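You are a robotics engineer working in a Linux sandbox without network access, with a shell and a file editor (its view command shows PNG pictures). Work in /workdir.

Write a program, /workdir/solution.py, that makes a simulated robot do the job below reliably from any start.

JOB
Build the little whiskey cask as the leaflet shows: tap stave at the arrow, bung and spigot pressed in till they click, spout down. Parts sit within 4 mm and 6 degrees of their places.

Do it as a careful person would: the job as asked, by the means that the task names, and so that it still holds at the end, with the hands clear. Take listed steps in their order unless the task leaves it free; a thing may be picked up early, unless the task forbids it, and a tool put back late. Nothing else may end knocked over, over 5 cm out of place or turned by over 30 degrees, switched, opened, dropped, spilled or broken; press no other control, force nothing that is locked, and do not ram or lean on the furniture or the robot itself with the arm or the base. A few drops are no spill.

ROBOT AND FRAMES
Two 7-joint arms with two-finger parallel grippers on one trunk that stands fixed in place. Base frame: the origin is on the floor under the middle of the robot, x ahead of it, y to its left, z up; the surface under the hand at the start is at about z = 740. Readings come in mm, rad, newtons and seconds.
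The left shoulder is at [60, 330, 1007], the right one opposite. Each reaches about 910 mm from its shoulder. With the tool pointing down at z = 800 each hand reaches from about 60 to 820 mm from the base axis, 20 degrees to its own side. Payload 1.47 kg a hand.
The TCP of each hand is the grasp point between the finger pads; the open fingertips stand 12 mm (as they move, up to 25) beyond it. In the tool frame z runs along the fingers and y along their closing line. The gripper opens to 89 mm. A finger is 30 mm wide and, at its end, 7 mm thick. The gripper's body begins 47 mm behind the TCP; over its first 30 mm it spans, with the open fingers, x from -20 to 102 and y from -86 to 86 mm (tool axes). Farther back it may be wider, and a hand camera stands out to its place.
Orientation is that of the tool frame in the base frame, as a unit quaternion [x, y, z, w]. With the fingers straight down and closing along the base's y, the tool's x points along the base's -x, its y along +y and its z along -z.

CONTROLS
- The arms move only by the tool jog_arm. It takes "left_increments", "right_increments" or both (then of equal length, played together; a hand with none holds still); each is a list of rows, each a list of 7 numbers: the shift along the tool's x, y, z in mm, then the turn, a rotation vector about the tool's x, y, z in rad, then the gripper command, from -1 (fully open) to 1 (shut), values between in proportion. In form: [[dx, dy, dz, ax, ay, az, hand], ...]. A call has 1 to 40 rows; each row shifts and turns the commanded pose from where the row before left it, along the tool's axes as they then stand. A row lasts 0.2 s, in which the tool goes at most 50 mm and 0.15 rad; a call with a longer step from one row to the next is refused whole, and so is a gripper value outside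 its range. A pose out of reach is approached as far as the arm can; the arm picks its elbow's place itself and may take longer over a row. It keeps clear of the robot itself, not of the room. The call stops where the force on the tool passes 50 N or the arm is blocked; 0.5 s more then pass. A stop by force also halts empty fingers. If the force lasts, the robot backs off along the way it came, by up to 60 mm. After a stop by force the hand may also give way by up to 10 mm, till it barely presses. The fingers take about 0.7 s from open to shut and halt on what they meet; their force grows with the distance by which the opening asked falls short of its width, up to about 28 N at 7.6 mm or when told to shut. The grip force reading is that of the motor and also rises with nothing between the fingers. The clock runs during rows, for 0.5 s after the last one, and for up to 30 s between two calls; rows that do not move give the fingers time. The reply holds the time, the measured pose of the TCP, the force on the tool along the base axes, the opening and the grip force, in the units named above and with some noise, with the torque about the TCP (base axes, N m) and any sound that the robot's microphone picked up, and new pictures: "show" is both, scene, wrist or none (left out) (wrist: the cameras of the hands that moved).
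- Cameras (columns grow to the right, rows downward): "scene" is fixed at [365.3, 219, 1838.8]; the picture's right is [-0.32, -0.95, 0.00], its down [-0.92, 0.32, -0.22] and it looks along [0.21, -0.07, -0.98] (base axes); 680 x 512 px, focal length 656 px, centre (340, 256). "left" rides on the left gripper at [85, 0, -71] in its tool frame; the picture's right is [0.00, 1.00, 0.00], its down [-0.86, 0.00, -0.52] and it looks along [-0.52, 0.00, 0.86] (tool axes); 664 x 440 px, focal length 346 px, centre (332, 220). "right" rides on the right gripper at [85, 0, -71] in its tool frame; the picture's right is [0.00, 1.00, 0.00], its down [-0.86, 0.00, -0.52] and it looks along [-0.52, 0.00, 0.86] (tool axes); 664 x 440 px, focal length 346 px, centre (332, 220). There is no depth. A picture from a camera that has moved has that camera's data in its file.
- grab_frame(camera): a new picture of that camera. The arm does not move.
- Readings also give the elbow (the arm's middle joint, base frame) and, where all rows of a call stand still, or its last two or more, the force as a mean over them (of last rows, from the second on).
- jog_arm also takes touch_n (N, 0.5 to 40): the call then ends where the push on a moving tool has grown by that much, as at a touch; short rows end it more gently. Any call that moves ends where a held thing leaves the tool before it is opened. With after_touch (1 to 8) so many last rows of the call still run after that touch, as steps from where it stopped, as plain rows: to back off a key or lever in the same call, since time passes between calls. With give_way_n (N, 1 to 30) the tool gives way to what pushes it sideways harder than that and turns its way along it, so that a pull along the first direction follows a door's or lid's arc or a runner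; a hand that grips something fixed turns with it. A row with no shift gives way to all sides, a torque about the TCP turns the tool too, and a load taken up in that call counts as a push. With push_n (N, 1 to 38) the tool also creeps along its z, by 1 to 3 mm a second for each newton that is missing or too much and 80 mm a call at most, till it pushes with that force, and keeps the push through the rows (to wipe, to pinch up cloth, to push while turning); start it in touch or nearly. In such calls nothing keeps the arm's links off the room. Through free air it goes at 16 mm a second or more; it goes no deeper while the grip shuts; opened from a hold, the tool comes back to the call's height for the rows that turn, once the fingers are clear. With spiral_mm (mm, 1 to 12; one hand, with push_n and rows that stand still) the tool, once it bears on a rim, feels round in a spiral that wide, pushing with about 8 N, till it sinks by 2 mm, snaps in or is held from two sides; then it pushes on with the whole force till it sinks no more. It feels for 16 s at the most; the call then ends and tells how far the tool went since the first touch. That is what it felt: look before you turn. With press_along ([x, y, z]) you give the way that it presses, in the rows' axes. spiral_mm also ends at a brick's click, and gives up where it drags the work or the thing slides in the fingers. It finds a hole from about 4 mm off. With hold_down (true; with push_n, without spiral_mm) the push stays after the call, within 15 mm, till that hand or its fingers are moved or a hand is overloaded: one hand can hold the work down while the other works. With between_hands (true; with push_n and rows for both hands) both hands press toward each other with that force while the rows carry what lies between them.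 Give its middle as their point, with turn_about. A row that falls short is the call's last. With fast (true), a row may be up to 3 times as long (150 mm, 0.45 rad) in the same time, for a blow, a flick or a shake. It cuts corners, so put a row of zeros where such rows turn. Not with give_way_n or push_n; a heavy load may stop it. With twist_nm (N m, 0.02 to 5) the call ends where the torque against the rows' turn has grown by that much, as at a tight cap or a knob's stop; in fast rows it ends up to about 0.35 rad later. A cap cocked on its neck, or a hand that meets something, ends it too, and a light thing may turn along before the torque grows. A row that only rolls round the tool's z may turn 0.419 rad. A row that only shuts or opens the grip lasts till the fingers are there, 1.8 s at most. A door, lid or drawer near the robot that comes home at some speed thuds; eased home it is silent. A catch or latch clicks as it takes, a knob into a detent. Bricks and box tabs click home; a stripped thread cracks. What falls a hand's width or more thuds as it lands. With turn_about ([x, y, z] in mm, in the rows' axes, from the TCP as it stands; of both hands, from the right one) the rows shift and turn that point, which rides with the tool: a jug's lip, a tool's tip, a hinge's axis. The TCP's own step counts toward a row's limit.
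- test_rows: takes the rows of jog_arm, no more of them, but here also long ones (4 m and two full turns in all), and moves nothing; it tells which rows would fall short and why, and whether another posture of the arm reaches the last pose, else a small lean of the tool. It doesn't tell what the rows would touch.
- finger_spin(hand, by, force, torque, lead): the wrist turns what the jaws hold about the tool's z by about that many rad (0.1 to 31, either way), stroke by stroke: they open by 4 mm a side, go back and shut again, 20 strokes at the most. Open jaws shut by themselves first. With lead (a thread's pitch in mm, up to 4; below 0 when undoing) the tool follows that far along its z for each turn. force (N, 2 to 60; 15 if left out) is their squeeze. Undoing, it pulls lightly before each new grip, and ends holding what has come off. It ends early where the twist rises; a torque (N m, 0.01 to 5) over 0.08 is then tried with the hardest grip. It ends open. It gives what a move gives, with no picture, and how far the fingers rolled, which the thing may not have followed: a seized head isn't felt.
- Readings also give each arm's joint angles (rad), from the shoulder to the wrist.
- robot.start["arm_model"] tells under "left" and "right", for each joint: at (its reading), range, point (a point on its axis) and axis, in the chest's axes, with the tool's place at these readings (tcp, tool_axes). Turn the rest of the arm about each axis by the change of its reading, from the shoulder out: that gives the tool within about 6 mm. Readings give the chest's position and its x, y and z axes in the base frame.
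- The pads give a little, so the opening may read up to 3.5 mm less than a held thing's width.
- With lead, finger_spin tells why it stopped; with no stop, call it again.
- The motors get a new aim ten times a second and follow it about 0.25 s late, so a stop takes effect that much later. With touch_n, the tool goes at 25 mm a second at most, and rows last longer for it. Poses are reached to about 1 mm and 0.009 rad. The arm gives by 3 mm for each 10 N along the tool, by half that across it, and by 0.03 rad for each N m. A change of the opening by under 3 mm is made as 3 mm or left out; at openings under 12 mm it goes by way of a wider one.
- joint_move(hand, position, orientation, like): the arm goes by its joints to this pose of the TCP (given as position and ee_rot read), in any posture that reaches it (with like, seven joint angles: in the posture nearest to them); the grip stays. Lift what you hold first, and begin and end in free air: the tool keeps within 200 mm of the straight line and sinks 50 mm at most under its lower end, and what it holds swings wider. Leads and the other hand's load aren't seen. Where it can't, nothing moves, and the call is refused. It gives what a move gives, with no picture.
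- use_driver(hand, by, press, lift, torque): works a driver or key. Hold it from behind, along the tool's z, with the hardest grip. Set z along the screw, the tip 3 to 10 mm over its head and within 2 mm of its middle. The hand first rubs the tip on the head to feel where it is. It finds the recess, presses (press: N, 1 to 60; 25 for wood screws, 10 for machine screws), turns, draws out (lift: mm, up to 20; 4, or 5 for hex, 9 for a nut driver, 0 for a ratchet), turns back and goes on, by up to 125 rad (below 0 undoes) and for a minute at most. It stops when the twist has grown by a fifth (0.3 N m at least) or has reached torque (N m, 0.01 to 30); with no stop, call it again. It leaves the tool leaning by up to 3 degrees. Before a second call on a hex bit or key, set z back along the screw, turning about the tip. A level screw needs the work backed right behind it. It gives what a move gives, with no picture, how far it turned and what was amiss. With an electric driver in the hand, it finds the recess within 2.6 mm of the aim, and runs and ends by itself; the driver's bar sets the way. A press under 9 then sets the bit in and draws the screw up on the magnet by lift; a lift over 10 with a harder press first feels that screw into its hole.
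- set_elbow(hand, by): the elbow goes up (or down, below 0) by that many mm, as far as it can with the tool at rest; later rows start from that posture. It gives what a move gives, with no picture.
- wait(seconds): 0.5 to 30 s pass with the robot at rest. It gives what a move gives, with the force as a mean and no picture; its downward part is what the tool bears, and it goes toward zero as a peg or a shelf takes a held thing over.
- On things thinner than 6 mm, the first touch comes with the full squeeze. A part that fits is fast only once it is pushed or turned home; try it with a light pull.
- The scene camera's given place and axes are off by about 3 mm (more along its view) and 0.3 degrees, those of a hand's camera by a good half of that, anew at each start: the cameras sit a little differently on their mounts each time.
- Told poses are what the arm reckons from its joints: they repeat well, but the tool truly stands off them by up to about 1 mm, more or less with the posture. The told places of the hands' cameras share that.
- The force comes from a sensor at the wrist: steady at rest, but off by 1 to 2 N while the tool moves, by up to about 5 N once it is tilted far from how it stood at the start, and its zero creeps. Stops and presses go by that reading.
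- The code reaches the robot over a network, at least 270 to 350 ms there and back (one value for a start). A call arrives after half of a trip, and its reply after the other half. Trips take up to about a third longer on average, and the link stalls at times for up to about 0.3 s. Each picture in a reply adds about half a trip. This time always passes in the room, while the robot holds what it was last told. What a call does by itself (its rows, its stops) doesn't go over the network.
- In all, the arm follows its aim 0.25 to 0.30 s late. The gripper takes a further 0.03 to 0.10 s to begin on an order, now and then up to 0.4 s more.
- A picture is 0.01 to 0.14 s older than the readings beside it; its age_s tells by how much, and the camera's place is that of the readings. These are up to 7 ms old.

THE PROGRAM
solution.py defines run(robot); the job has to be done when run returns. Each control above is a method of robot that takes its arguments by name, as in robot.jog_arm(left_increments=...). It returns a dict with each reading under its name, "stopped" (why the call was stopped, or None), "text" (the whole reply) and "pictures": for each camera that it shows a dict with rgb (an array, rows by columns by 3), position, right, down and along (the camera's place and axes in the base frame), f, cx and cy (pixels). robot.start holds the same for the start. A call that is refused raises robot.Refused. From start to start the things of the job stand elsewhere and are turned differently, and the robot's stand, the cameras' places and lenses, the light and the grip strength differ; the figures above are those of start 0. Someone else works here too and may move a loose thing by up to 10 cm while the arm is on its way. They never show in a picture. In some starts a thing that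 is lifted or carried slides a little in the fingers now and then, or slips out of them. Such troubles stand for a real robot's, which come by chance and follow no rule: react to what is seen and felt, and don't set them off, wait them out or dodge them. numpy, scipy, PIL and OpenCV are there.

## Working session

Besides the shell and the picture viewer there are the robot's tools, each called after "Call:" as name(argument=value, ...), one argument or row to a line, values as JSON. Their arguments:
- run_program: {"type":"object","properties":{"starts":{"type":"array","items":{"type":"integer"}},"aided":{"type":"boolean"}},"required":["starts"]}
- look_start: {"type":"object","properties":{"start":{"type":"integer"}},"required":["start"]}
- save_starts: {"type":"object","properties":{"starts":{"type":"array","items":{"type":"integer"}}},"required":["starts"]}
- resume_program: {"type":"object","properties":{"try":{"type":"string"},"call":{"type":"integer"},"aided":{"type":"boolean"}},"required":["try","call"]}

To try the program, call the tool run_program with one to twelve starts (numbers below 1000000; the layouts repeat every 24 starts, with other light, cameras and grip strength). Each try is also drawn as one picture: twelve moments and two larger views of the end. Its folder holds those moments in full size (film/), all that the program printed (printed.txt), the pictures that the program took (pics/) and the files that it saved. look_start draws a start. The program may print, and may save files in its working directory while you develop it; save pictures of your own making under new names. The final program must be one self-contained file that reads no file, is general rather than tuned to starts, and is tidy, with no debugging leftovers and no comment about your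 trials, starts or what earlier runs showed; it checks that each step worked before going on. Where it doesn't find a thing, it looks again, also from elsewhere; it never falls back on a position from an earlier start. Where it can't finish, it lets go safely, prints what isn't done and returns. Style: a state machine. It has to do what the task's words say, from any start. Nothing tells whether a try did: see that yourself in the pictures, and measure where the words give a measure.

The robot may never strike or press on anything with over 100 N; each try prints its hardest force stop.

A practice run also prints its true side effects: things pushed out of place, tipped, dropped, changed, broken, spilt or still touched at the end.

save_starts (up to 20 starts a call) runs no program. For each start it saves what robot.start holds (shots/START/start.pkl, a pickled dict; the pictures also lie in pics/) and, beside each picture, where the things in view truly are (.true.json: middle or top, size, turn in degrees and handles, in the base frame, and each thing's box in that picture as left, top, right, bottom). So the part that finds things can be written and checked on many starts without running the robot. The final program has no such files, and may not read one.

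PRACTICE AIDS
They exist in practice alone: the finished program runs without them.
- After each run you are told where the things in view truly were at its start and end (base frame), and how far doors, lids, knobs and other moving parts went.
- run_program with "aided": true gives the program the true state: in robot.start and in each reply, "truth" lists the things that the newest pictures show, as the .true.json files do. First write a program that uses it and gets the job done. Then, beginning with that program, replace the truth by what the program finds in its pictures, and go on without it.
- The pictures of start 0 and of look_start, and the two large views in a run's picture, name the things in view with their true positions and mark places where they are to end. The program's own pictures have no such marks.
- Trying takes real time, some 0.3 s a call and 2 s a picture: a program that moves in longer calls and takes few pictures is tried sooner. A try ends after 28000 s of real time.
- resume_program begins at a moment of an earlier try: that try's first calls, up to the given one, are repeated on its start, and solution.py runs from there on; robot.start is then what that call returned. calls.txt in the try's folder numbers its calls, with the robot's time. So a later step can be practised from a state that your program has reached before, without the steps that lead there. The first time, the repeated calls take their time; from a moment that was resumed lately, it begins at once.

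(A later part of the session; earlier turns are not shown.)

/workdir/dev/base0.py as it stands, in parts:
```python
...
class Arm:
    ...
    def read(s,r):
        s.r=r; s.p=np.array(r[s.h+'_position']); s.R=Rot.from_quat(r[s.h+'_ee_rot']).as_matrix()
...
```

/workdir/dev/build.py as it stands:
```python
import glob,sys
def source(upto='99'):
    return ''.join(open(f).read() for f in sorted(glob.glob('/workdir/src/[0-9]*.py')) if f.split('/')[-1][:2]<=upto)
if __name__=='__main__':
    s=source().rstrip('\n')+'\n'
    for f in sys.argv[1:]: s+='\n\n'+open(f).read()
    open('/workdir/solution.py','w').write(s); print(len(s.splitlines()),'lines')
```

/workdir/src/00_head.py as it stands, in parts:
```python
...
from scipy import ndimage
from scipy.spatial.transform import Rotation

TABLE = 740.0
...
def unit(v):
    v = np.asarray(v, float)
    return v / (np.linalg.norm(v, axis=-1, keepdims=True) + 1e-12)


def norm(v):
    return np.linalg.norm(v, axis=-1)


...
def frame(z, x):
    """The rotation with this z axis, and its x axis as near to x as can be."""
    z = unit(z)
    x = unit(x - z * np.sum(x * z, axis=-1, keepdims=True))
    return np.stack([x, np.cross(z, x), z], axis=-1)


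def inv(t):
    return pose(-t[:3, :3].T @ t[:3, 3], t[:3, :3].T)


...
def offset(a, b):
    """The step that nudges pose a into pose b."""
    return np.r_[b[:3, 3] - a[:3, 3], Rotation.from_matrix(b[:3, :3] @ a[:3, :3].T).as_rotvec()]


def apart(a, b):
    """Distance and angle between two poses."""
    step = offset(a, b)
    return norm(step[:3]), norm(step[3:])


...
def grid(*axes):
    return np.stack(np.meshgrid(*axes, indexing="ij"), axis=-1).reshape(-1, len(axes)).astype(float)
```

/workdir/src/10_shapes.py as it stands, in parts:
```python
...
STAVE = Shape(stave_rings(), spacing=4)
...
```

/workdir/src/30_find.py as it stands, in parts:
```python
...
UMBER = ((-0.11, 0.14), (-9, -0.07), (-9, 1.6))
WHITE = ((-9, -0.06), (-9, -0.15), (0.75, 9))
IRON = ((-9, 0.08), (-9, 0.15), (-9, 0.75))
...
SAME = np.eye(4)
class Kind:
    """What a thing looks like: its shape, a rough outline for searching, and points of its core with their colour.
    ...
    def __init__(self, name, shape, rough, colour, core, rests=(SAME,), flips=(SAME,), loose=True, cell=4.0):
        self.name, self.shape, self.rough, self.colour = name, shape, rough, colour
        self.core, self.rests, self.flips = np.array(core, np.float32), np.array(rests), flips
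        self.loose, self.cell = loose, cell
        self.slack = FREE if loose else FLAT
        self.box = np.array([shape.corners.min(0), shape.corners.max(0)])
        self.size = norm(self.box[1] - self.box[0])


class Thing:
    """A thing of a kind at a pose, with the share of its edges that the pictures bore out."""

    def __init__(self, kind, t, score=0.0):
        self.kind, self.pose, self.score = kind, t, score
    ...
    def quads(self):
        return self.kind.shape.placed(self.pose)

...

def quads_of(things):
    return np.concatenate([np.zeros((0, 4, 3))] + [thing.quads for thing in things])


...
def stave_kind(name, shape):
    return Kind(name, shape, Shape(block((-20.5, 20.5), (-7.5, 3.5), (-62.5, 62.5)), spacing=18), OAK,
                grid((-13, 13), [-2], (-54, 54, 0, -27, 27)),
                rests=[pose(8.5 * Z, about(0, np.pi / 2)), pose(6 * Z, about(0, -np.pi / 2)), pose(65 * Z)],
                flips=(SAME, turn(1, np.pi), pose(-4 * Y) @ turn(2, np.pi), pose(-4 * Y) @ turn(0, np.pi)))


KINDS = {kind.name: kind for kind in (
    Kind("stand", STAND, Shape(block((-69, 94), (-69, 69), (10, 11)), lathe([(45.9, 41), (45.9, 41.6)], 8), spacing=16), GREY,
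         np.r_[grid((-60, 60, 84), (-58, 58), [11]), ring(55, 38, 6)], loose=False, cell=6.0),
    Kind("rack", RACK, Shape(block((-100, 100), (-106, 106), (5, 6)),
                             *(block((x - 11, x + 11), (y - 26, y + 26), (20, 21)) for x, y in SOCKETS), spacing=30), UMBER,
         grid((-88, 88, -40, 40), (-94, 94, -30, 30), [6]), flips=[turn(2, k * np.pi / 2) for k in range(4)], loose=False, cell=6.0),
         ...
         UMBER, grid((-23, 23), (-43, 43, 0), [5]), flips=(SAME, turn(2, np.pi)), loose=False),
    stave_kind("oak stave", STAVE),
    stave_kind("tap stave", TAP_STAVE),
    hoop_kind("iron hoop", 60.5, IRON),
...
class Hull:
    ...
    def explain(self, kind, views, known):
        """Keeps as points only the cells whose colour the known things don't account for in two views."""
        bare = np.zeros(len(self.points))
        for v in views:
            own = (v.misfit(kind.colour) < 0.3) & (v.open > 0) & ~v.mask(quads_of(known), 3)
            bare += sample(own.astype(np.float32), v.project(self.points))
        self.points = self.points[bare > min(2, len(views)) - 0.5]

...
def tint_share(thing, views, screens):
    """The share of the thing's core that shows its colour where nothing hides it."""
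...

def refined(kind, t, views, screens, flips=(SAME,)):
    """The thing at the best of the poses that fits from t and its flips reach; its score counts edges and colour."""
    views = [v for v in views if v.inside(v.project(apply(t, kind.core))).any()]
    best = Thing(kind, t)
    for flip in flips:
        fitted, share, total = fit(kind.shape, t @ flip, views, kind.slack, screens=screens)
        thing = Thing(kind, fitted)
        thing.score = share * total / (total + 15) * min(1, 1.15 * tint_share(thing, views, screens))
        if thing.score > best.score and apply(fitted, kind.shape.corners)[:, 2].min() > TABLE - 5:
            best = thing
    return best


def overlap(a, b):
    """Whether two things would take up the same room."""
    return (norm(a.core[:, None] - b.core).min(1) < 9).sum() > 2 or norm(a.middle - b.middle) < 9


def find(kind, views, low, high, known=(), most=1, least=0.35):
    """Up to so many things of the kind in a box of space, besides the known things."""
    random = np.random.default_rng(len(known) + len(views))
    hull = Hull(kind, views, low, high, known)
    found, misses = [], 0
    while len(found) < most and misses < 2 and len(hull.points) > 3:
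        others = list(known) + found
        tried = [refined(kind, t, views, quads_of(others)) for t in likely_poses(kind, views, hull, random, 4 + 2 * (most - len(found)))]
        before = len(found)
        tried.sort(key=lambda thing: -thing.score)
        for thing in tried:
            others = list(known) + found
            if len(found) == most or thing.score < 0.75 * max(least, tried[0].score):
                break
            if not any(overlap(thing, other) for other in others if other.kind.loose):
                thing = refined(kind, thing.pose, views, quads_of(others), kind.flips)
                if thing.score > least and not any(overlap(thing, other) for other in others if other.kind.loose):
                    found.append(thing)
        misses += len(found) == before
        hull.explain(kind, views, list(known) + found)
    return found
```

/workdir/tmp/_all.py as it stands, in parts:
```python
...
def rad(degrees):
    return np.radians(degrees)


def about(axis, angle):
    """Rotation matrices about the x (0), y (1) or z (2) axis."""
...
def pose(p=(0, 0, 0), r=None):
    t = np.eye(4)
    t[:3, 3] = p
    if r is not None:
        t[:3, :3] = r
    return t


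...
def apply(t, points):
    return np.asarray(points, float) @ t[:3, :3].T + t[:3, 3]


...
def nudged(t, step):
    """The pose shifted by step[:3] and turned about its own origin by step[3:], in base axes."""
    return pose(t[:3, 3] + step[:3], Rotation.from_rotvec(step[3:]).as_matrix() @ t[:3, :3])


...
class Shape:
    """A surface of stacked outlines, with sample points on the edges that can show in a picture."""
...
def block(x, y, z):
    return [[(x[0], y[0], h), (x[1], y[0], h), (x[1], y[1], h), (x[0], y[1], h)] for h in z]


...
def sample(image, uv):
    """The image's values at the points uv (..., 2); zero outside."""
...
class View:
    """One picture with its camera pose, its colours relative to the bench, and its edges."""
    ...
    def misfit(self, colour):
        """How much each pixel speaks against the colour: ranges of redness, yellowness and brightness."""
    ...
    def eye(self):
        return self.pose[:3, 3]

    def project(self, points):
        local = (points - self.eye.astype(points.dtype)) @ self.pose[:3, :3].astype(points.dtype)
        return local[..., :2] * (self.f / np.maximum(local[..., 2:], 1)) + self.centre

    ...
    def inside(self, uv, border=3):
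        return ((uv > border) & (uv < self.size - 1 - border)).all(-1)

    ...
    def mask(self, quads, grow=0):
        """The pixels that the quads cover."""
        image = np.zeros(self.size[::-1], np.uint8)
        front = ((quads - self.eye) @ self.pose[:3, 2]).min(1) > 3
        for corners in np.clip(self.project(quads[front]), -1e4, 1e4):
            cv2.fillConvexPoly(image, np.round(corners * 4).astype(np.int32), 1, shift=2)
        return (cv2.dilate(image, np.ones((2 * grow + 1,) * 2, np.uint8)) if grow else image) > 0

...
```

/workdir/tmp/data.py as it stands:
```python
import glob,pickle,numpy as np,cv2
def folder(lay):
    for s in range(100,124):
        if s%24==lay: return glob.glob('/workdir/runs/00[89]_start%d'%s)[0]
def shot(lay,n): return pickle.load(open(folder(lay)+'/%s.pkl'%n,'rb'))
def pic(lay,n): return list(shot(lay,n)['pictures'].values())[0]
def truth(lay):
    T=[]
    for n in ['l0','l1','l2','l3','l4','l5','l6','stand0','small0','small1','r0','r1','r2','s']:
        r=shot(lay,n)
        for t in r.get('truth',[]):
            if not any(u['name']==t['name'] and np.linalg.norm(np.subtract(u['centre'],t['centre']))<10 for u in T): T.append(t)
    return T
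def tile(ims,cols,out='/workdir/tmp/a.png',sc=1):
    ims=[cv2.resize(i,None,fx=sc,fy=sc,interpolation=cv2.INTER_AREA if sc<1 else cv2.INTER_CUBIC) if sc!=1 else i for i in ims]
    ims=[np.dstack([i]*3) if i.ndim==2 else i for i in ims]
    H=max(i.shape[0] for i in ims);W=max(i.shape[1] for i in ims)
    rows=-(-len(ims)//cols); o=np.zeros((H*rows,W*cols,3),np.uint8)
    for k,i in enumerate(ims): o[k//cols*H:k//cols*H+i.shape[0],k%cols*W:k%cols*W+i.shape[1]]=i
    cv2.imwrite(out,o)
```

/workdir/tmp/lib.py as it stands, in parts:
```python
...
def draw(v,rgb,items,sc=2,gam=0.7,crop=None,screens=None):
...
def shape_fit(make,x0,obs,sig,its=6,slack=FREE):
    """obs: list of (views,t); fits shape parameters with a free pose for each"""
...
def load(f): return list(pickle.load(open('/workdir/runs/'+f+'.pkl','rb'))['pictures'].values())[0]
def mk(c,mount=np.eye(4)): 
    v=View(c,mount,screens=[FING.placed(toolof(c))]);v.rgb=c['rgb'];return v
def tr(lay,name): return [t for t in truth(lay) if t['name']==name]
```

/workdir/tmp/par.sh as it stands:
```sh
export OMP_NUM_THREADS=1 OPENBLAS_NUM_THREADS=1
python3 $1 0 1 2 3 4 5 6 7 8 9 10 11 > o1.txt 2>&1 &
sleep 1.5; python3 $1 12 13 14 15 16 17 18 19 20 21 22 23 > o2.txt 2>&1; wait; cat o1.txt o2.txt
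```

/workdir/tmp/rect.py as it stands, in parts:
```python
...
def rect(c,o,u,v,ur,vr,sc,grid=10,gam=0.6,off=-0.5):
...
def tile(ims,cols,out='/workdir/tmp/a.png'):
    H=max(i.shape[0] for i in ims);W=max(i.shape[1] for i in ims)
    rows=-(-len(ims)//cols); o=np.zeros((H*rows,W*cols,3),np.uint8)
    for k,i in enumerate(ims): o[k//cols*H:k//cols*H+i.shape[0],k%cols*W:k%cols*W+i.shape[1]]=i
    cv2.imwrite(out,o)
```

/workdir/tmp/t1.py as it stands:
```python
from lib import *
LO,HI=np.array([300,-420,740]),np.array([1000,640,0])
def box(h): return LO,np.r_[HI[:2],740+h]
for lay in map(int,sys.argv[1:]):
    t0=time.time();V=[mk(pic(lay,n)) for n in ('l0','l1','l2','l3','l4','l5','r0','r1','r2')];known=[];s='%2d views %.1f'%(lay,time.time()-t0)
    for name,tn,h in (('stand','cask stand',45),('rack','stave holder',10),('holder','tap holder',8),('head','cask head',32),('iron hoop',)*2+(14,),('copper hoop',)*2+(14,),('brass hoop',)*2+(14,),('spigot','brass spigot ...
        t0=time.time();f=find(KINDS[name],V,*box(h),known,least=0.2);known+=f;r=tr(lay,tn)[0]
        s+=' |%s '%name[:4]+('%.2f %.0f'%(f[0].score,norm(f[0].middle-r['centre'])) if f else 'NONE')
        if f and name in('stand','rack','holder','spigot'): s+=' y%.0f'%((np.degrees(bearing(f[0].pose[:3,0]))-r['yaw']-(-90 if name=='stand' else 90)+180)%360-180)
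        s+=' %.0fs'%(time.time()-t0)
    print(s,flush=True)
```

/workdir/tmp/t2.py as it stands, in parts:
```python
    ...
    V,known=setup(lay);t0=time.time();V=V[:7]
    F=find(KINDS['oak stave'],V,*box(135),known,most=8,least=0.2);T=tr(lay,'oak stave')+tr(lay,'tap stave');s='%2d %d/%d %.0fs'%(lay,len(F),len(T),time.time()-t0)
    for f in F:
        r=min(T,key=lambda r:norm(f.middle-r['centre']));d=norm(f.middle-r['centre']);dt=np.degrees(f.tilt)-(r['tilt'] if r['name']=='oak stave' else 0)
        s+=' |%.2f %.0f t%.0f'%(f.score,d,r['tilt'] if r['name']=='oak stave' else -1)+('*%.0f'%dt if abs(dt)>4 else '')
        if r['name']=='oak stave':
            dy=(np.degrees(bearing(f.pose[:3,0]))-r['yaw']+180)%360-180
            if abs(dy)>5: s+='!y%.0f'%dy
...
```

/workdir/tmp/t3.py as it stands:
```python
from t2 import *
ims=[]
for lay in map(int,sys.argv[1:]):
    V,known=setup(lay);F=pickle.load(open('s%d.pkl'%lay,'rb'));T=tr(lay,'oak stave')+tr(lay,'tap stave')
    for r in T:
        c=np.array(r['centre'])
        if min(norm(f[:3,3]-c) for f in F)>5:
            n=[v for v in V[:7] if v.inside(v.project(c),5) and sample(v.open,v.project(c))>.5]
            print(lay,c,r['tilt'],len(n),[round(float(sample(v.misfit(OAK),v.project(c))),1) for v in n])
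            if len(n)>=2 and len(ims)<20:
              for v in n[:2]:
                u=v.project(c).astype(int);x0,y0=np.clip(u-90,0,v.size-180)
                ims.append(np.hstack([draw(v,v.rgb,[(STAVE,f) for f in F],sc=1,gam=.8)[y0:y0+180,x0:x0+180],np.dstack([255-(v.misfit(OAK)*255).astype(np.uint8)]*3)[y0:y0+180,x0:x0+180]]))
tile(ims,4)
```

View /workdir/tmp/a.png

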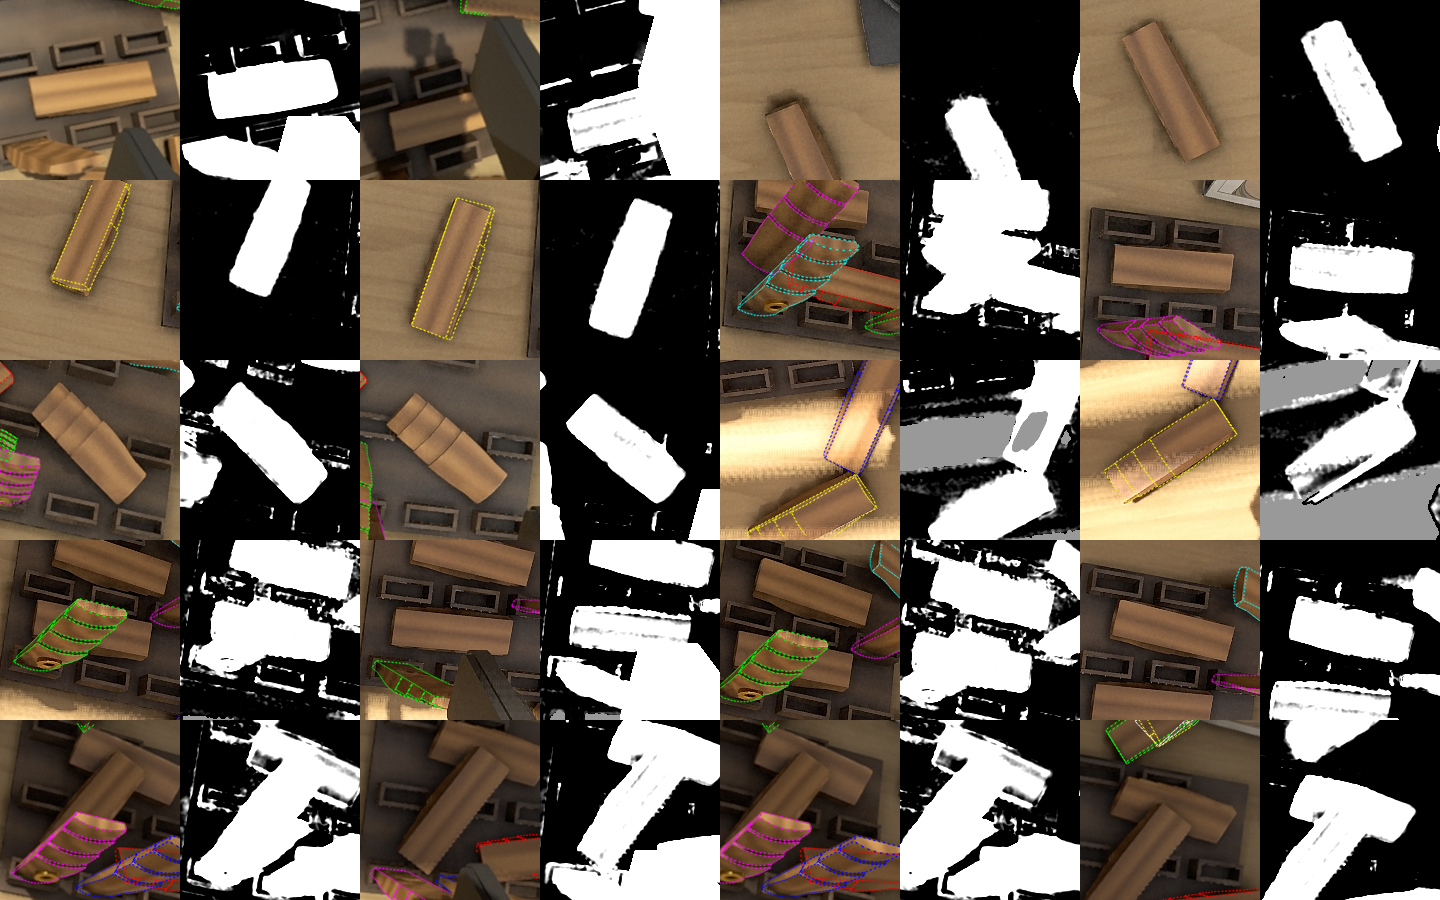

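```bash
cd /workdir; python3 - <<'EOF'
s=open('src/30_find.py').read()
s=s.replace('''        bare = np.zeros(len(self.points))
        for v in views:
            own = (v.misfit(kind.colour) < 0.3) & (v.open > 0) & ~v.mask(quads_of(known), 3)
''','''        bare = np.zeros(len(self.points))
        cover = quads_of([thing for thing in known if thing.kind.name not in ("rack", "holder")])
        for v in views:
            own = (v.misfit(kind.colour) < 0.3) & (v.open > 0) & ~v.mask(cover, 3)
''')
a=s.index('def refined');b=s.index('def overlap')
s=s[:a]+'''def refined(kind, t, views, screens):
    """The thing at the pose that a fit from t reaches; its score counts edges and colour."""
    views = [v for v in views if v.inside(v.project(apply(t, kind.core))).any()]
    fitted, share, total = fit(kind.shape, t, views, kind.slack, screens=screens)
    thing = Thing(kind, fitted)
    if apply(fitted, kind.shape.corners)[:, 2].min() > TABLE - 5:
        thing.score = share * total / (total + 15) * min(1, 1.15 * tint_share(thing, views, screens))
    return thing


def settled(kind, t, views, screens):
    """The best fit near t, whichever way round; a weak one is tried again from poses around it."""
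    best = max((refined(kind, t @ flip, views, screens) for flip in kind.flips), key=lambda thing: thing.score)
    random = np.random.default_rng(0)
    for k in range(12 * kind.loose):
        if best.score > 0.66:
            break
        jolt = nudged(SAME, random.normal(size=6) * (1.5, 1.5, 1.5, 0.03, 0.03, 0.2))
        thing = refined(kind, best.pose @ kind.flips[k % len(kind.flips)] @ jolt, views, screens)
        if thing.score > best.score:
            best = thing
    return best


'''+s[b:]
s=s.replace("refined(kind, thing.pose, views, quads_of(others), kind.flips)","settled(kind, thing.pose, views, quads_of(others))")
open('src/30_find.py','w').write(s)
EOF
cd tmp; sed -i "s/-r\['yaw'\]+180)%360-180/-r['yaw'])%360-180/; s/least=0.2);T/least=0.3);T/" t2.py; sed -i "s/s+=' |%.2f %.0f t%.0f'%(f.score,d,r\['tilt'\] if r\['name'\]=='oak stave' else -1)/s+=' |%.2f %.0f'%(f.score,d)/" t2.py; bash par.sh t2.py
```

```text
 0 8/8 6s |0.68 2 |0.57 2 |0.69 1 |0.70 2 |0.69 1 |0.67 2 |0.73 2 |0.64 2
 1 7/8 6s |0.79 0 |0.77 1 |0.73 2 |0.72 1 |0.81 1 |0.78 1 |0.69 2
 2 8/8 8s |0.64 2 |0.67 2 |0.61 2 |0.66 1 |0.70 1 |0.75 2 |0.65 1 |0.66 2
 3 7/8 5s |0.70 3 |0.70 3 |0.68 4 |0.69 3 |0.66 3 |0.68 3 |0.72 3
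 4 5/8 6s |0.62 2 |0.68 2 |0.63 2 |0.60 2 |0.72 2
 5 8/8 6s |0.79 3 |0.77 2 |0.74 2 |0.72 3 |0.70 3*6 |0.78 2 |0.70 2 |0.67 3
 6 7/8 5s |0.75 2 |0.74 1 |0.70 2 |0.75 2 |0.75 3 |0.77 2 |0.72 2
 7 7/8 8s |0.72 1 |0.68 1 |0.75 2 |0.69 2 |0.67 1 |0.64 3*9 |0.69 1
 8 8/8 6s |0.73 2 |0.67 2 |0.67 3 |0.60 2 |0.67 2 |0.64 2 |0.64 1 |0.66 3
 9 7/8 8s |0.77 1 |0.76 1 |0.72 3 |0.71 1 |0.78 2 |0.72 1 |0.33 11*-4!y26
10 8/8 6s |0.74 1 |0.74 1 |0.72 1 |0.75 1 |0.72 3 |0.74 2 |0.73 1 |0.44 19*-14!y-5
11 7/8 6s |0.74 2 |0.72 2 |0.74 2*9 |0.73 2 |0.68 2 |0.76 2 |0.71 4
12 8/8 5s |0.77 1 |0.76 2 |0.75 0 |0.74 1 |0.76 1 |0.78 1 |0.76 1 |0.71 1
13 8/8 6s |0.78 2 |0.74 2 |0.69 1 |0.69 1 |0.70 2 |0.69 2 |0.76 1 |0.69 1
14 8/8 7s |0.69 4 |0.68 2 |0.71 2 |0.68 3 |0.70 2 |0.70 2 |0.72 2 |0.41 26!y180
15 8/8 5s |0.74 1 |0.72 1 |0.72 2 |0.71 1 |0.72 2 |0.69 2 |0.69 1 |0.48 7!y-180
16 8/8 4s |0.77 2 |0.69 3 |0.76 2 |0.76 1 |0.69 1 |0.74 2 |0.68 2 |0.71 1
17 8/8 5s |0.75 1 |0.71 1 |0.69 2 |0.74 1 |0.74 1 |0.73 2 |0.66 1 |0.72 2
18 7/8 10s |0.76 3 |0.74 1 |0.69 1 |0.67 2 |0.72 1 |0.70 2 |0.66 3
19 7/8 6s |0.71 1 |0.69 2 |0.66 2 |0.74 2 |0.70 2 |0.70 1 |0.71 2
20 6/8 8s |0.69 3 |0.73 2 |0.74 3 |0.73 3 |0.65 3 |0.77 3
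21 8/8 6s |0.74 2 |0.73 2 |0.74 3 |0.76 2 |0.74 2 |0.78 2 |0.73 2 |0.48 25*24!y172
22 8/8 8s |0.68 1 |0.66 1 |0.67 2 |0.65 2 |0.64 2 |0.69 2 |0.68 1 |0.70 1
23 8/8 5s |0.71 3 |0.69 3 |0.69 5 |0.71 3 |0.72 3 |0.71 3 |0.64 3 |0.39 13*8
```

```bash
cd /workdir/tmp; python3 t3.py 1 3 6 7 9 10 11 14 15 18 19 21 23
```

```text
1 [400. 252. 748.] 90 1 [0.0]
3 [376. 179. 748.] 90 1 [0.0]
6 [419. 192. 748.] 90 2 [0.0, 0.0]
7 [428. 312. 748.] 90 4 [0.0, 0.0, 0.0, 0.0]
9 [370. 273. 748.] 90 1 [0.0]
9 [761. 302. 761.] 111 5 [0.0, 0.0, 0.0, 0.0, 0.0]
10 [840. 400. 748.] 90 4 [0.0, 0.0, 0.0, 0.0]
11 [452. 347. 802.] 0 1 [0.0]
14 [382. 216. 748.] 90 1 [0.0]
15 [664. 202. 748.] 90 6 [0.0, 0.0, 0.0, 0.0, 0.0, 0.0]
18 [924. 451. 748.] 90 2 [0.0, 0.0]
19 [829. 319. 748.] 91 4 [0.0, 0.0, 0.0, 0.0]
21 [400. 167. 748.] 90 1 [0.0]
23 [648. 263. 808.] 0 6 [0.0, 0.0, 0.0, 0.0, 0.0, 0.0]
```

View /workdir/tmp/a.png

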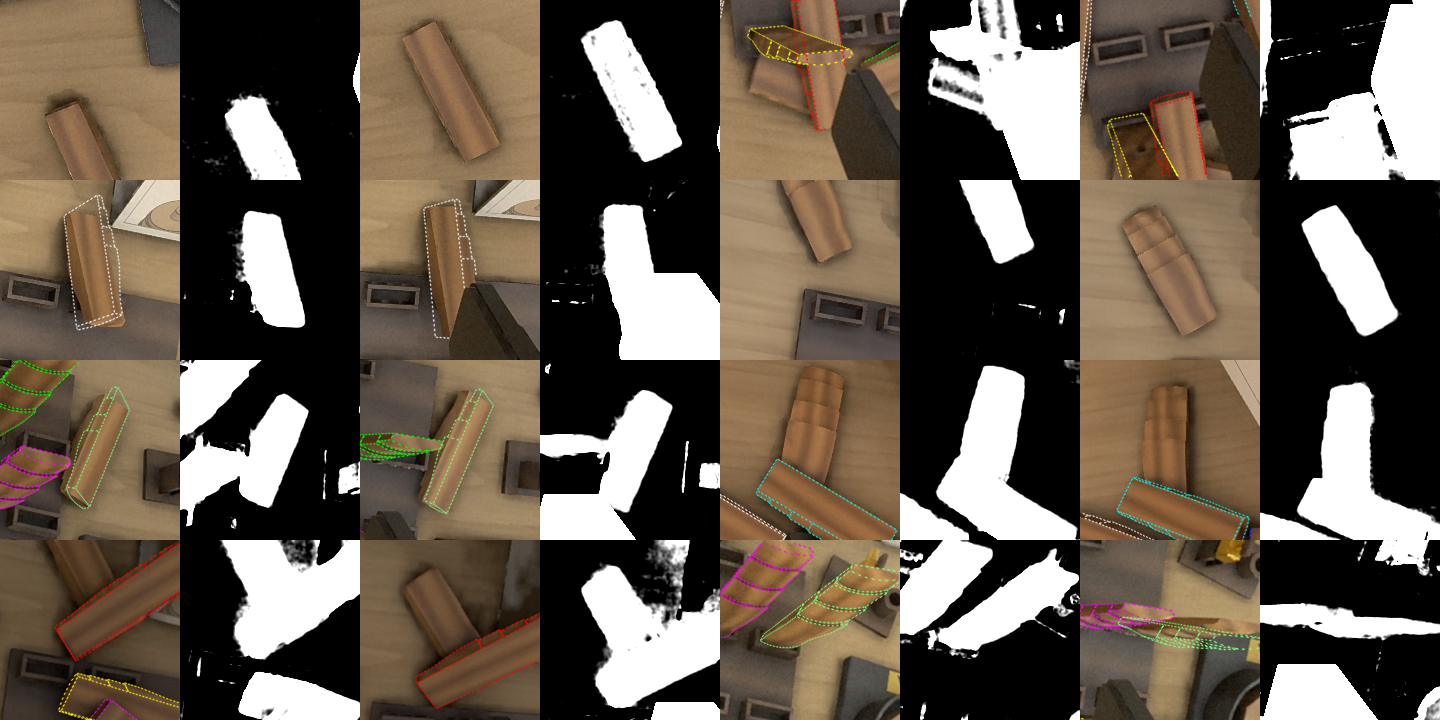

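```bash
cd /workdir; cut -c1-150 runs/008_start100/calls.txt | head -14; grep -h joint_move runs/006_start1/calls.txt | cut -c1-60 | head -3; awk '{print $1,$2,$3,$4}' runs/006_start1/calls.txt | sed -n 1,40p | tr '\n' ';'; cd tmp; cat > t4.py <<'EOF'
from lib import *
from rect import rect
ims=[]
for lay in (0,7,13,18):
    c=pic(lay,'s');ims.append(rect(c,[0,0,740],[0,-1,0],[-1,0,0],(-800,600),(-1100,-150),0.55,grid=100,gam=0.8))
tile(ims,2)
EOF
python3 t4.py
```

```text
1 4.0 s joint_move
2 4.4 s grab_frame
3 8.3 s joint_move
4 8.5 s grab_frame
5 10.5 s jog_arm
6 10.8 s grab_frame
7 12.6 s jog_arm
8 12.9 s grab_frame
9 15.9 s jog_arm
10 16.2 s grab_frame
11 18.2 s jog_arm
12 18.4 s grab_frame
13 21.0 s jog_arm
14 21.3 s grab_frame
1 3.6 s joint_move
2 6.8 s joint_move
57 88.8 s joint_move
1 3.6 s joint_move;2 6.8 s joint_move;3 8.7 s jog_arm;4 9.0 s grab_frame;5 9.6 s grab_frame;6 11.3 s jog_arm;7 11.6 s grab_frame;8 12.2 s grab_frame;9 14.1 s jog_arm;10 14.4 s grab_frame;11 15.0 s grab_frame;12 16.5 s jog_arm;13 16.9 s grab_frame;14 17.5 s grab_frame;15 19.0 s jog_arm;16 19.4 s grab_frame;17 20.0 s grab_frame;18 21.4 s jog_arm;19 21.8 s grab_frame;20 22.4 s grab_frame;21 25.9 s jog_arm;22 27.0 s jog_arm;23 27.4 s grab_frame;24 29.3 s jog_arm;25 29.7 s grab_frame;26 33.6 s jog_arm;27 35.1 s jog_arm;28 35.5 s grab_frame;29 38.0 s jog_arm;30 39.5 s jog_arm;31 40.0 s grab_frame;32 42.9 s jog_arm;33 43.2 s grab_frame;34 46.3 s jog_arm;35 47.8 s jog_arm;36 53.0 s jog_arm;37 53.3 s grab_frame;38 55.6 s jog_arm;39 56.0 s grab_frame;40 58.3 s jog_arm;
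```

View /workdir/tmp/a.png

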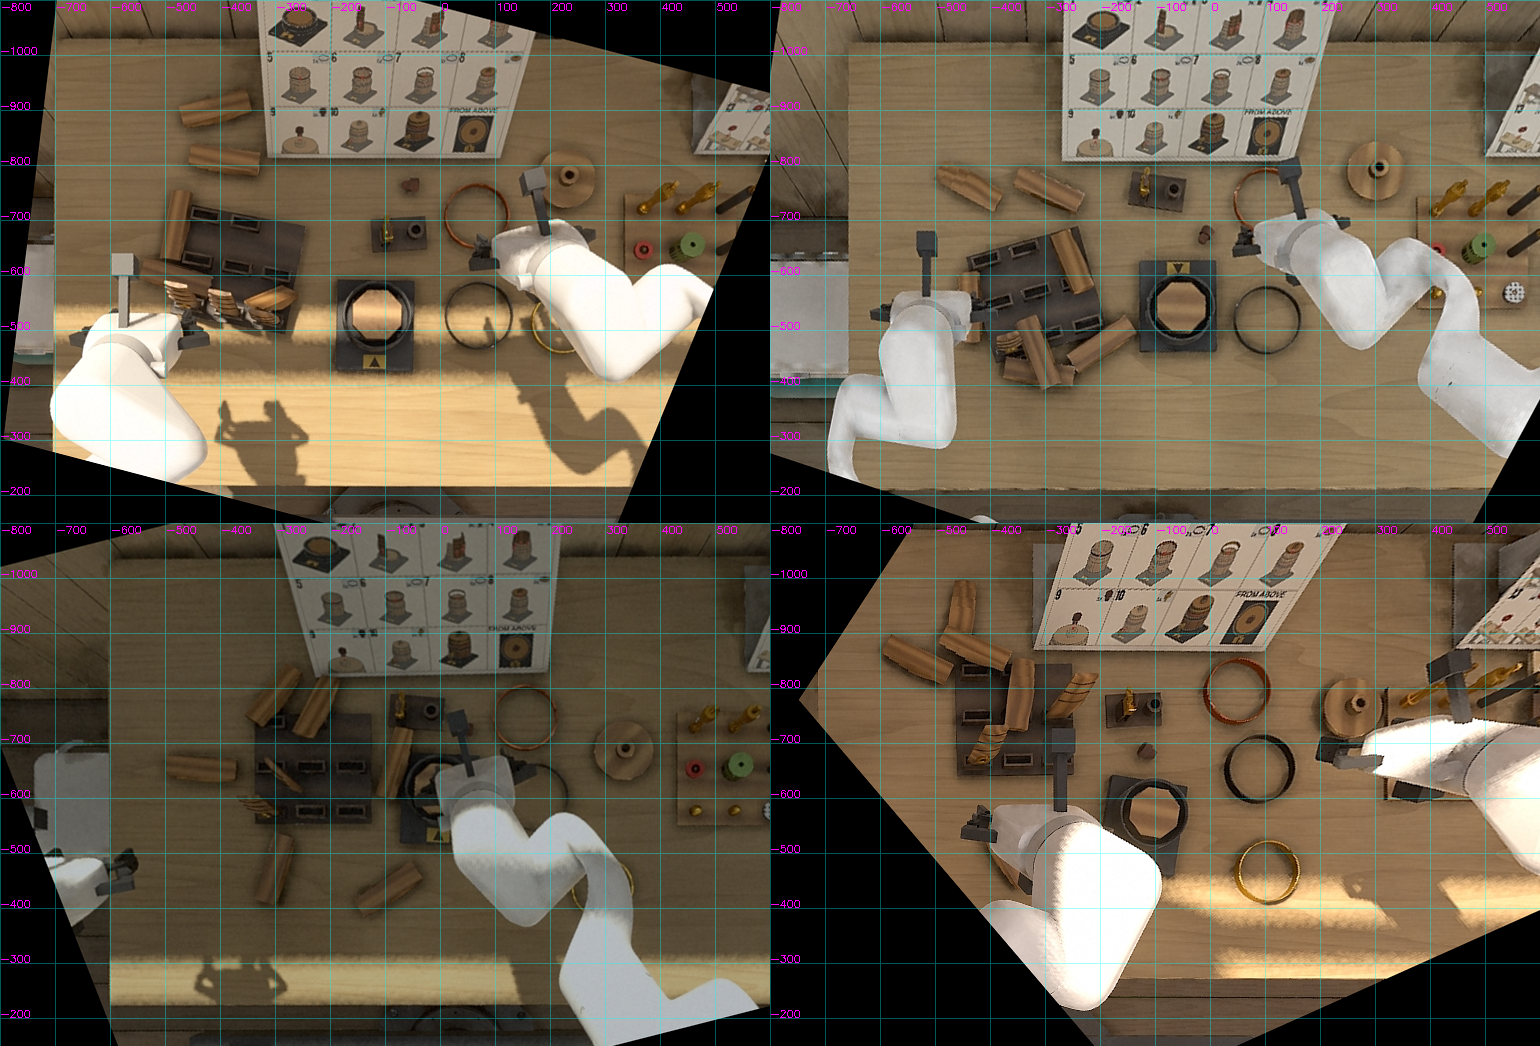

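```bash
cd /workdir/tmp; cat > fl.py <<'EOF'
from lib import *
def leaf(x): return Shape(np.array([block((x[0],x[0]+1),(-x[1],x[1]),[x[2]])[0],block((x[3],x[3]+1),(-x[1],x[1]),[x[4]])[0]]),spacing=9.13)
obs=[]
for lay in (0,4,11,14,15,17,21):
    r=tr(lay,'leaflet')[0];t=pose(np.r_[r['centre'][:2],740],about(2,rad(r['yaw']+90)))
    s=pickle.load(open(folder(lay)+'/s.pkl','rb'))['pictures']['scene'];vs=View(s);vs.rgb=s['rgb']
    obs.append(([mk(pic(lay,n)) for n in ('l2','l3','l4','small0','small1','r1','r2')]+[vs],t))
x,T=shape_fit(leaf,[-96,210,5,55,262],obs,[3,1,3,20,3],slack=(1,1,.02,1e-4,1e-4,.01),its=10)
V=obs[3][0];tile([draw(v,v.rgb,[(leaf(x),T[3])],sc=.7) for v in (V[0],V[1],V[2],V[5],V[6],V[7])],3)
for v in V[1:3]:
    P=apply(T[3],[[-90,y,15] for y in range(-200,200,20)]);uv=v.project(P);uv=uv[v.inside(uv)];print([np.percentile(sample(i,uv),[10,50,90]) for i in (v.red,v.yellow,v.light)])
EOF
python3 fl.py
```

```text
[-95.83 210.1    4.35  54.44 262.14] 
 sd [0.38 0.05 0.1  0.41 0.24] 
 score [0.72 0.64 0.54 0.6  0.66 0.61 0.7 ]
[array([-0.15, -0.14, -0.03]), array([-0.25, -0.23, -0.07]), array([0.77, 1.38, 1.66])]
[array([-0.08, -0.05, -0.02]), array([-0.08, -0.08, -0.07]), array([0.84, 0.98, 1.03])]
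```

```bash
cd /workdir; python3 - <<'EOF'
s=open('src/10_shapes.py').read()
s+='''LEAFLET = Shape([block((-96, -95), (-210, 210), [4])[0], block((54, 55), (-210, 210), [262])[0]], spacing=10)


'''
open('src/10_shapes.py','w').write(s)
s=open('src/30_find.py').read()
s=s.replace("WHITE = ((-9, -0.06), (-9, -0.15), (0.75, 9))","PAPER = ((-9, -0.04), (-9, -0.1), (0.6, 9))")
s=s.replace('''    stave_kind("oak stave", STAVE),
''','''    Kind("leaflet", LEAFLET, Shape(LEAFLET.quads[[4, 4], :2][:0].tolist() + [], spacing=25), PAPER,
         [(-96 + 0.581 * (z - 4), y, z) for z in (9, 70, 130) for y in (-204, 204, 0)], loose=False, cell=6.0),
    stave_kind("oak stave", STAVE),
''').replace("Shape(LEAFLET.quads[[4, 4], :2][:0].tolist() + [], spacing=25)","LEAFLET")
s=s.replace("most=1, least=0.35)","most=1, least=0.5)").replace("misses < 2 and","misses < 3 and").replace("4 + 2 * (most - len(found))","6 + 2 * (most - len(found))")
s=s.replace('''        self.size = norm(self.box[1] - self.box[0])
''','''        self.size = norm(self.box[1] - self.box[0])

    @functools.cached_property
    def skin(self):
        """Points all over the surface, closely enough spaced to keep a finger clear of it."""
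        return surface_points(self.shape.quads, 2.0 if self.size < 400 else 7.0)
''')
s=s.replace('''def quads_of(things):''','''def surface_points(quads, spacing):
    points = []
    for a, b, c, d in quads:
        u, v = grid(*(np.linspace(0, 1, int(length / spacing) + 2)
                      for length in (max(norm(b - a), norm(c - d)), max(norm(d - a), norm(c - b))))).T[..., None]
        points.append((a + (b - a) * u) * (1 - v) + (d + (c - d) * u) * v)
    return thinned(np.concatenate(points), spacing / 2)


def thinned(points, cell):
    return points[np.unique(np.floor(points / cell).astype(np.int64) @ (1, 4099, 4099 ** 2), return_index=True)[1]]


def quads_of(things):''')
open('src/30_find.py','w').write(s)
s=open('src/00_head.py').read().replace('from scipy.spatial.transform','from scipy.spatial import cKDTree\nfrom scipy.spatial.transform');open('src/00_head.py','w').write(s)
EOF
cat > src/40_arm.py <<'EOF'
# ---------------------------------------------------------------- the arm's geometry

UPPER_ARM, FOREARM, WRIST = np.array([[52.5, 0, 293], [-77.5, 0, 342.5], [-76, 0, 246.8]])
LOWEST = np.array([-3.054, -2.024, -3.054, 0.4, -3.054, -1.658, -3.054])
HIGHEST = np.array([3.054, 2.059, 3.054, 3.159, 3.054, 3.106, 3.054])
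HALF_TURN = about(2, np.pi)
CAMERA = pose((85, 0, -71), frame((-0.5175, 0, 0.8557), Y))
WIDE = 89.0


class Chain:
    """Forward and inverse kinematics of one arm, in the joint readings' own signs."""

    def __init__(self, side, reading):
        self.signs = np.array([-1, 1, -1, 1, -1, 1, -1]) if side == "left" else np.ones(7)
        self.shoulder = np.array(reading["chest position"], float) + (60, 330 if side == "left" else -330, 0)

    def links(self, q):
        """The seven joints' frames and the places of elbow, wrist and TCP."""
        q = np.asarray(q) * self.signs
        frames = list(itertools.accumulate((about(2 - k % 2, q[..., k]) for k in range(7)), np.matmul))
        elbow = self.shoulder + frames[2] @ UPPER_ARM
        wrist = elbow + frames[3] @ FOREARM
        return frames, elbow, wrist, wrist + frames[5] @ WRIST

    def tool(self, q):
        frames, _, _, tcp = self.links(q)
        return pose(tcp, frames[6] @ HALF_TURN)

    def balls(self, q):
        """Centres and radii of balls that cover the arm from the elbow to the back of the gripper."""
        frames, elbow, wrist, tcp = self.links(q)
        bend = elbow + frames[3] @ (FOREARM * (1, 0, 0.3))
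        flange = tcp - 165 * frames[5][..., 2]
        knuckle = tcp - 255 * frames[5][..., 2]
        centres = [self.shoulder + (elbow - self.shoulder) * 0.7, elbow, (elbow + bend) / 2, knuckle, (knuckle + flange) / 2, flange]
        centres += [bend + (wrist - bend) * k / 4 for k in range(5)]
        return np.stack(centres, axis=-2), np.array([75, 80, 75, 56, 50, 48, 68, 64, 68, 74, 72.0])

    def follow(self, q, t):
        """The posture that the least motion from q gives for a nearby tool pose, or None."""
        for _ in range(6):
            frames, elbow, wrist, tcp = self.links(q)
            miss = offset(pose(tcp, frames[6] @ HALF_TURN), t) * (1, 1, 1, 300, 300, 300)
            if norm(miss) < 0.5:
                return q if self.leeway(q) > 0.06 else None
            axes = np.array([f[:, 2 - k % 2] for k, f in enumerate(frames)]) * self.signs[:, None]
            slope = np.c_[np.cross(axes, tcp - np.array([self.shoulder] * 3 + [elbow, wrist, wrist, tcp])), 300 * axes]
            q = q + slope @ np.linalg.solve(slope.T @ slope + 25 * np.eye(6), miss)
        return None

    def leeway(self, q):
        return np.minimum(q - LOWEST, HIGHEST - q).min(-1)

    def postures(self, t):
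        """The postures that put the tool at t, the handiest first, and how awkward each is."""
        roll = np.linspace(-2.95, 2.95, 150)
        hand = t[:3, :3] @ HALF_TURN @ about(2, -roll)
        reach = t[:3, 3] - self.shoulder - hand @ WRIST
        upper, fore = norm(UPPER_ARM), norm(FOREARM)
        cosine = (norm(reach) ** 2 - upper ** 2 - fore ** 2) / (2 * upper * fore)
        k = np.abs(cosine) < 1
        roll, hand, way, bend = roll[k], hand[k], unit(reach[k]), 0.3998 + np.arccos(cosine[k])
        local = unit(about(1, -bend) @ UPPER_ARM + FOREARM)
        pivot = hand[:, :, 1]
        side = way - pivot * np.sum(way * pivot, axis=1, keepdims=True)
        along = local[:, 2:] / (norm(side)[:, None] + 1e-9)
        found = []
        for branch in (1, -1):
            z = along * unit(side) + branch * np.sqrt(np.clip(1 - along ** 2, 0, 1)) * np.cross(pivot, unit(side))
            x = (way - local[:, 2:] * z) / local[:, :1]
            lower = np.stack([x, np.cross(z, x), z], axis=-1)
            top, end = lower @ about(1, -bend), lower.transpose(0, 2, 1) @ hand
            for s in (1, -1):
                found.append(np.stack([np.arctan2(s * top[:, 1, 2], s * top[:, 0, 2]), s * np.arccos(np.clip(top[:, 2, 2], -1, 1)),
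                                       np.arctan2(s * top[:, 2, 1], -s * top[:, 2, 0]), bend, np.arctan2(-end[:, 0, 1], end[:, 1, 1]),
                                       np.arctan2(-end[:, 2, 0], end[:, 2, 2]), roll], axis=1)[np.abs(along[:, 0]) < 1])
        q = np.concatenate(found) * self.signs
        q = q[(self.leeway(q) > 0.12) & (np.abs(q[:, 0]) < 2.0) & (np.abs(q[:, 2]) < 2.0)]
        cost = self.awkwardness(q)
        order = np.argsort(cost)
        return q[order], cost[order]

    def awkwardness(self, q):
        """Twisted arms, low elbows, joints near their ends and a nearly straight wrist all count."""
        elbow = self.links(q)[1]
        return (0.3 * q[..., 2] ** 2 + 0.3 * q[..., 4] ** 2 + np.clip(1200 - elbow[..., 2], 0, None) / 150
                + 8 * np.clip(0.4 - self.leeway(q), 0, None) + 3 * np.clip(0.45 - np.abs(q[..., 5]), 0, None)
                + 0.1 * np.abs(q[..., 6]))


def fingertip(width):
    """How far the fingertips stand beyond the TCP."""
    return np.sqrt(57 ** 2 - (width / 2 - 8.3) ** 2) - 32


def both_sides(boxes):
    boxes = np.array(boxes, float)
    return np.concatenate([boxes, np.sort(boxes * np.array([1, -1, 1])[:, None], axis=2)]).transpose(0, 2, 1)


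def finger_boxes(width, closed=None):
    """Low and high corners of boxes round the fingers, all the way from one opening to a smaller one."""
    closed = width if closed is None else closed
    inner, outer, tip, back = closed / 2, width / 2, fingertip(closed), fingertip(width)
    return both_sides([[(-16, 16), (inner, outer + 6.5), (back - 40, tip)],
                       [(-8, 8), (inner + 2, outer + 13), (back - 45, tip - 9)],
                       [(-12, 12), (inner + 1, outer + 18), (back - 57, tip - 37)]])


def body_boxes(width):
    """The same for the fingers' links, the gripper's body and the camera."""
    tip, span = fingertip(width), 51.5 + 0.39 * width
    links = both_sides([[(-16, 16), (width / 2, (span + width / 2 + 18) / 2), (-90, tip - 52)],
                        [(-16, 16), (width / 2, span), (-95, -27 - 0.33 * width)]])
    return np.concatenate([links, np.array([[(-26, 26), (-51, 51), (-95, -47)], [(-38, 38), (-51, 51), (-155, -85)],
                                            [(-57, -30), (-18, 18), (-119, -79)], [(68, 112), (-17, 17), (-102, -62)],
                                            [(30, 85), (-10, 10), (-130, -80)]]).transpose(0, 2, 1)])


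def box_quads(boxes):
    rings = np.array([block(*box.T) for box in boxes])
    ahead = np.roll(rings, -1, axis=2)
    sides = np.stack([rings[:, 0], ahead[:, 0], ahead[:, 1], rings[:, 1]], axis=2)
    return np.concatenate([sides.reshape(-1, 4, 3), rings[:, 1], rings[:, 0, ::-1]])


def box_distance(boxes, t, points):
    """The least distance of the points and of the bench's top from boxes in the frame t; below 0 inside."""
    middle, half = boxes.mean(1), (boxes[:, 1] - boxes[:, 0]) / 2
    least = (apply(t, middle)[:, 2] - half @ np.abs(t[2, :3])).min() - TABLE
    if len(points):
        out = np.abs(apply(inv(t), points)[:, None] - middle) - half
        most = out.max(2)
        near = most < least
        least = np.min(norm(np.maximum(out[near], 0)) + np.minimum(most[near], 0), initial=least)
    return least


class Room:
    """Everything that a hand, its load and its arm have to keep clear of, as points and balls."""

    def __init__(self, points, balls):
        self.fine, self.coarse = cKDTree(points), cKDTree(thinned(points, 7.0))
        self.balls = balls

    def distance(self, boxes, t, tree, within):
        low, high = boxes[:, 0].min(0), boxes[:, 1].max(0)
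        near = tree.query_ball_point(apply(t, (low + high) / 2), norm(high - low) / 2 + within)
        least = min(within, box_distance(boxes, t, tree.data[near]))
        centres, radii = self.balls
        out = np.maximum(0, np.abs(apply(inv(t), centres)[:, None] - boxes.mean(1)) - (boxes[:, 1] - boxes[:, 0]) / 2)
        return min(least, (norm(out).min(1) - radii).min())

    def fingers(self, t, width, closed=None, within=6.0):
        return self.distance(finger_boxes(width, closed), t, self.fine, within)

    def body(self, t, width, within=25.0):
        return self.distance(body_boxes(width), t, self.coarse, within) - 2

    def arm(self, chain, q):
        centres, radii = chain.balls(q)
        least = np.minimum(self.coarse.query(centres, distance_upper_bound=130)[0], centres[..., 2] - TABLE)
        least = np.minimum(least, (norm(centres[..., None, :] - self.balls[0]) - self.balls[1]).min(-1))
        return (least - radii).min(-1)

    def load(self, t, held, within=25.0):
        return self.distance(held.kind.box[None], t @ held.pose, self.coarse, within) if held else within

    def whole(self, chain, q, width, held):
        """The clearance of arm, hand and load in a posture, up to 25 mm."""
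        t = chain.tool(q)
        return min(self.arm(chain, q), self.body(t, width), self.load(t, held),
                   self.distance(finger_boxes(width), t, self.coarse, 25.0))


def line(a, b, stride=45.0, swing=0.14):
    """Poses in even steps on the straight way from a to b, without a."""
    step = offset(a, b)
    count = int(np.ceil(max(norm(step[:3]) / stride, norm(step[3:]) / swing, 1e-6)))
    return [nudged(a, step * k / count) for k in range(1, count + 1)]


def backed(t, by):
    """The tool drawn back along its own axis."""
    return t @ pose(-by * Z)


EOF
python3 - <<'EOF'
import sys; sys.path.insert(0,'/workdir/tmp')
from lib import *
st=pickle.load(open('/workdir/shots/0/start.pkl','rb'));print([k for k in st]); print(st.get('chest position'),st.get('chest axes'))
r=shot(3,'l2')['readings'];print(r.keys())
for side in ('left','right'):
    c=Chain(side,st);q=np.array(r[side+'_joint angles']);t=pose(r[side+'_position'],Rotation.from_quat(r[side+'_ee_rot']).as_matrix())
    print(offset(c.tool(q),t));t0=time.time();Q,cost=c.postures(t);print(len(Q),time.time()-t0,Q[0],q,cost[:3],apart(c.tool(Q[0]),t));t0=time.time();print(c.follow(q,nudged(t,np.array([-20,10,10,.1,0,0]))),time.time()-t0)
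for lay in (3,18,13): r=shot(lay,'l2')['readings'];print(r['chest position'],r['chest axes'])
EOF
```

```text
['stopped', 'text', 't', 'left_position', 'left_ee_rot', 'left_force', 'left_torque', 'left_width', 'left_grasp_force', 'left_joint angles', 'left_elbow', 'right_position', 'right_ee_rot', 'right_force', 'right_torque', 'right_width', 'right_grasp_force', 'right_joint angles', 'right_elbow', 'chest position', 'chest axes', 'pictures', 'arm_model']
[-0.0, -0.0, 1007.2] [[1.0, 0.0004, 0.0], [-0.0004, 1.0, 0.0], [0.0, 0.0, 1.0]]
dict_keys(['stopped', 'text', 't', 'left_position', 'left_ee_rot', 'left_force', 'left_torque', 'left_width', 'left_grasp_force', 'left_joint angles', 'left_elbow', 'right_position', 'right_ee_rot', 'right_force', 'right_torque', 'right_width', 'right_grasp_force', 'right_joint angles', 'right_elbow', "left joints allow a turn about the tool's z of", 'chest position', 'chest axes', 'truth', 'pictures'])
[ 0.28 -0.09  0.82 -0.   -0.   -0.  ]
32 0.000873565673828125 [-0.36  0.55  0.2   1.44  0.08  0.7  -0.14] [ 0.05  0.57 -0.35  1.43  0.49  0.76 -0.37] [0.03 0.03 0.03] (np.float64(0.0047119156598015325), np.float64(3.4038820476618858e-09))
[ 0.12  0.49 -0.41  1.54  0.39  0.69 -0.35] 0.0007817745208740234
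[-0.51  0.16 -0.89 -0.    0.    0.  ]
104 0.0009098052978515625 [-0.43 -0.74  0.68  2.77  0.94  0.52 -0.53] [ 0.22 -0.62 -0.03  2.83 -0.03  0.31  0.15] [0.51 0.51 0.51] (np.float64(0.008580524468716273), np.float64(3.7518055833401043e-10))
[ 0.29 -0.73 -0.09  2.88  0.05  0.35  0.13] 0.0005424022674560547
[-0.2, 0.0, 1007.1] [[1.0, 0.0, 0.0001], [0.0, 1.0, 0.0], [-0.0001, 0.0, 1.0]]
[-0.1, -0.1, 1006.9] [[1.0, 0.0, 0.0], [0.0, 1.0, 0.0], [0.0, 0.0, 1.0]]
[0.3, -0.1, 1006.9] [[1.0, 0.0, -0.0001], [0.0, 1.0, 0.0], [0.0001, 0.0, 1.0]]
```

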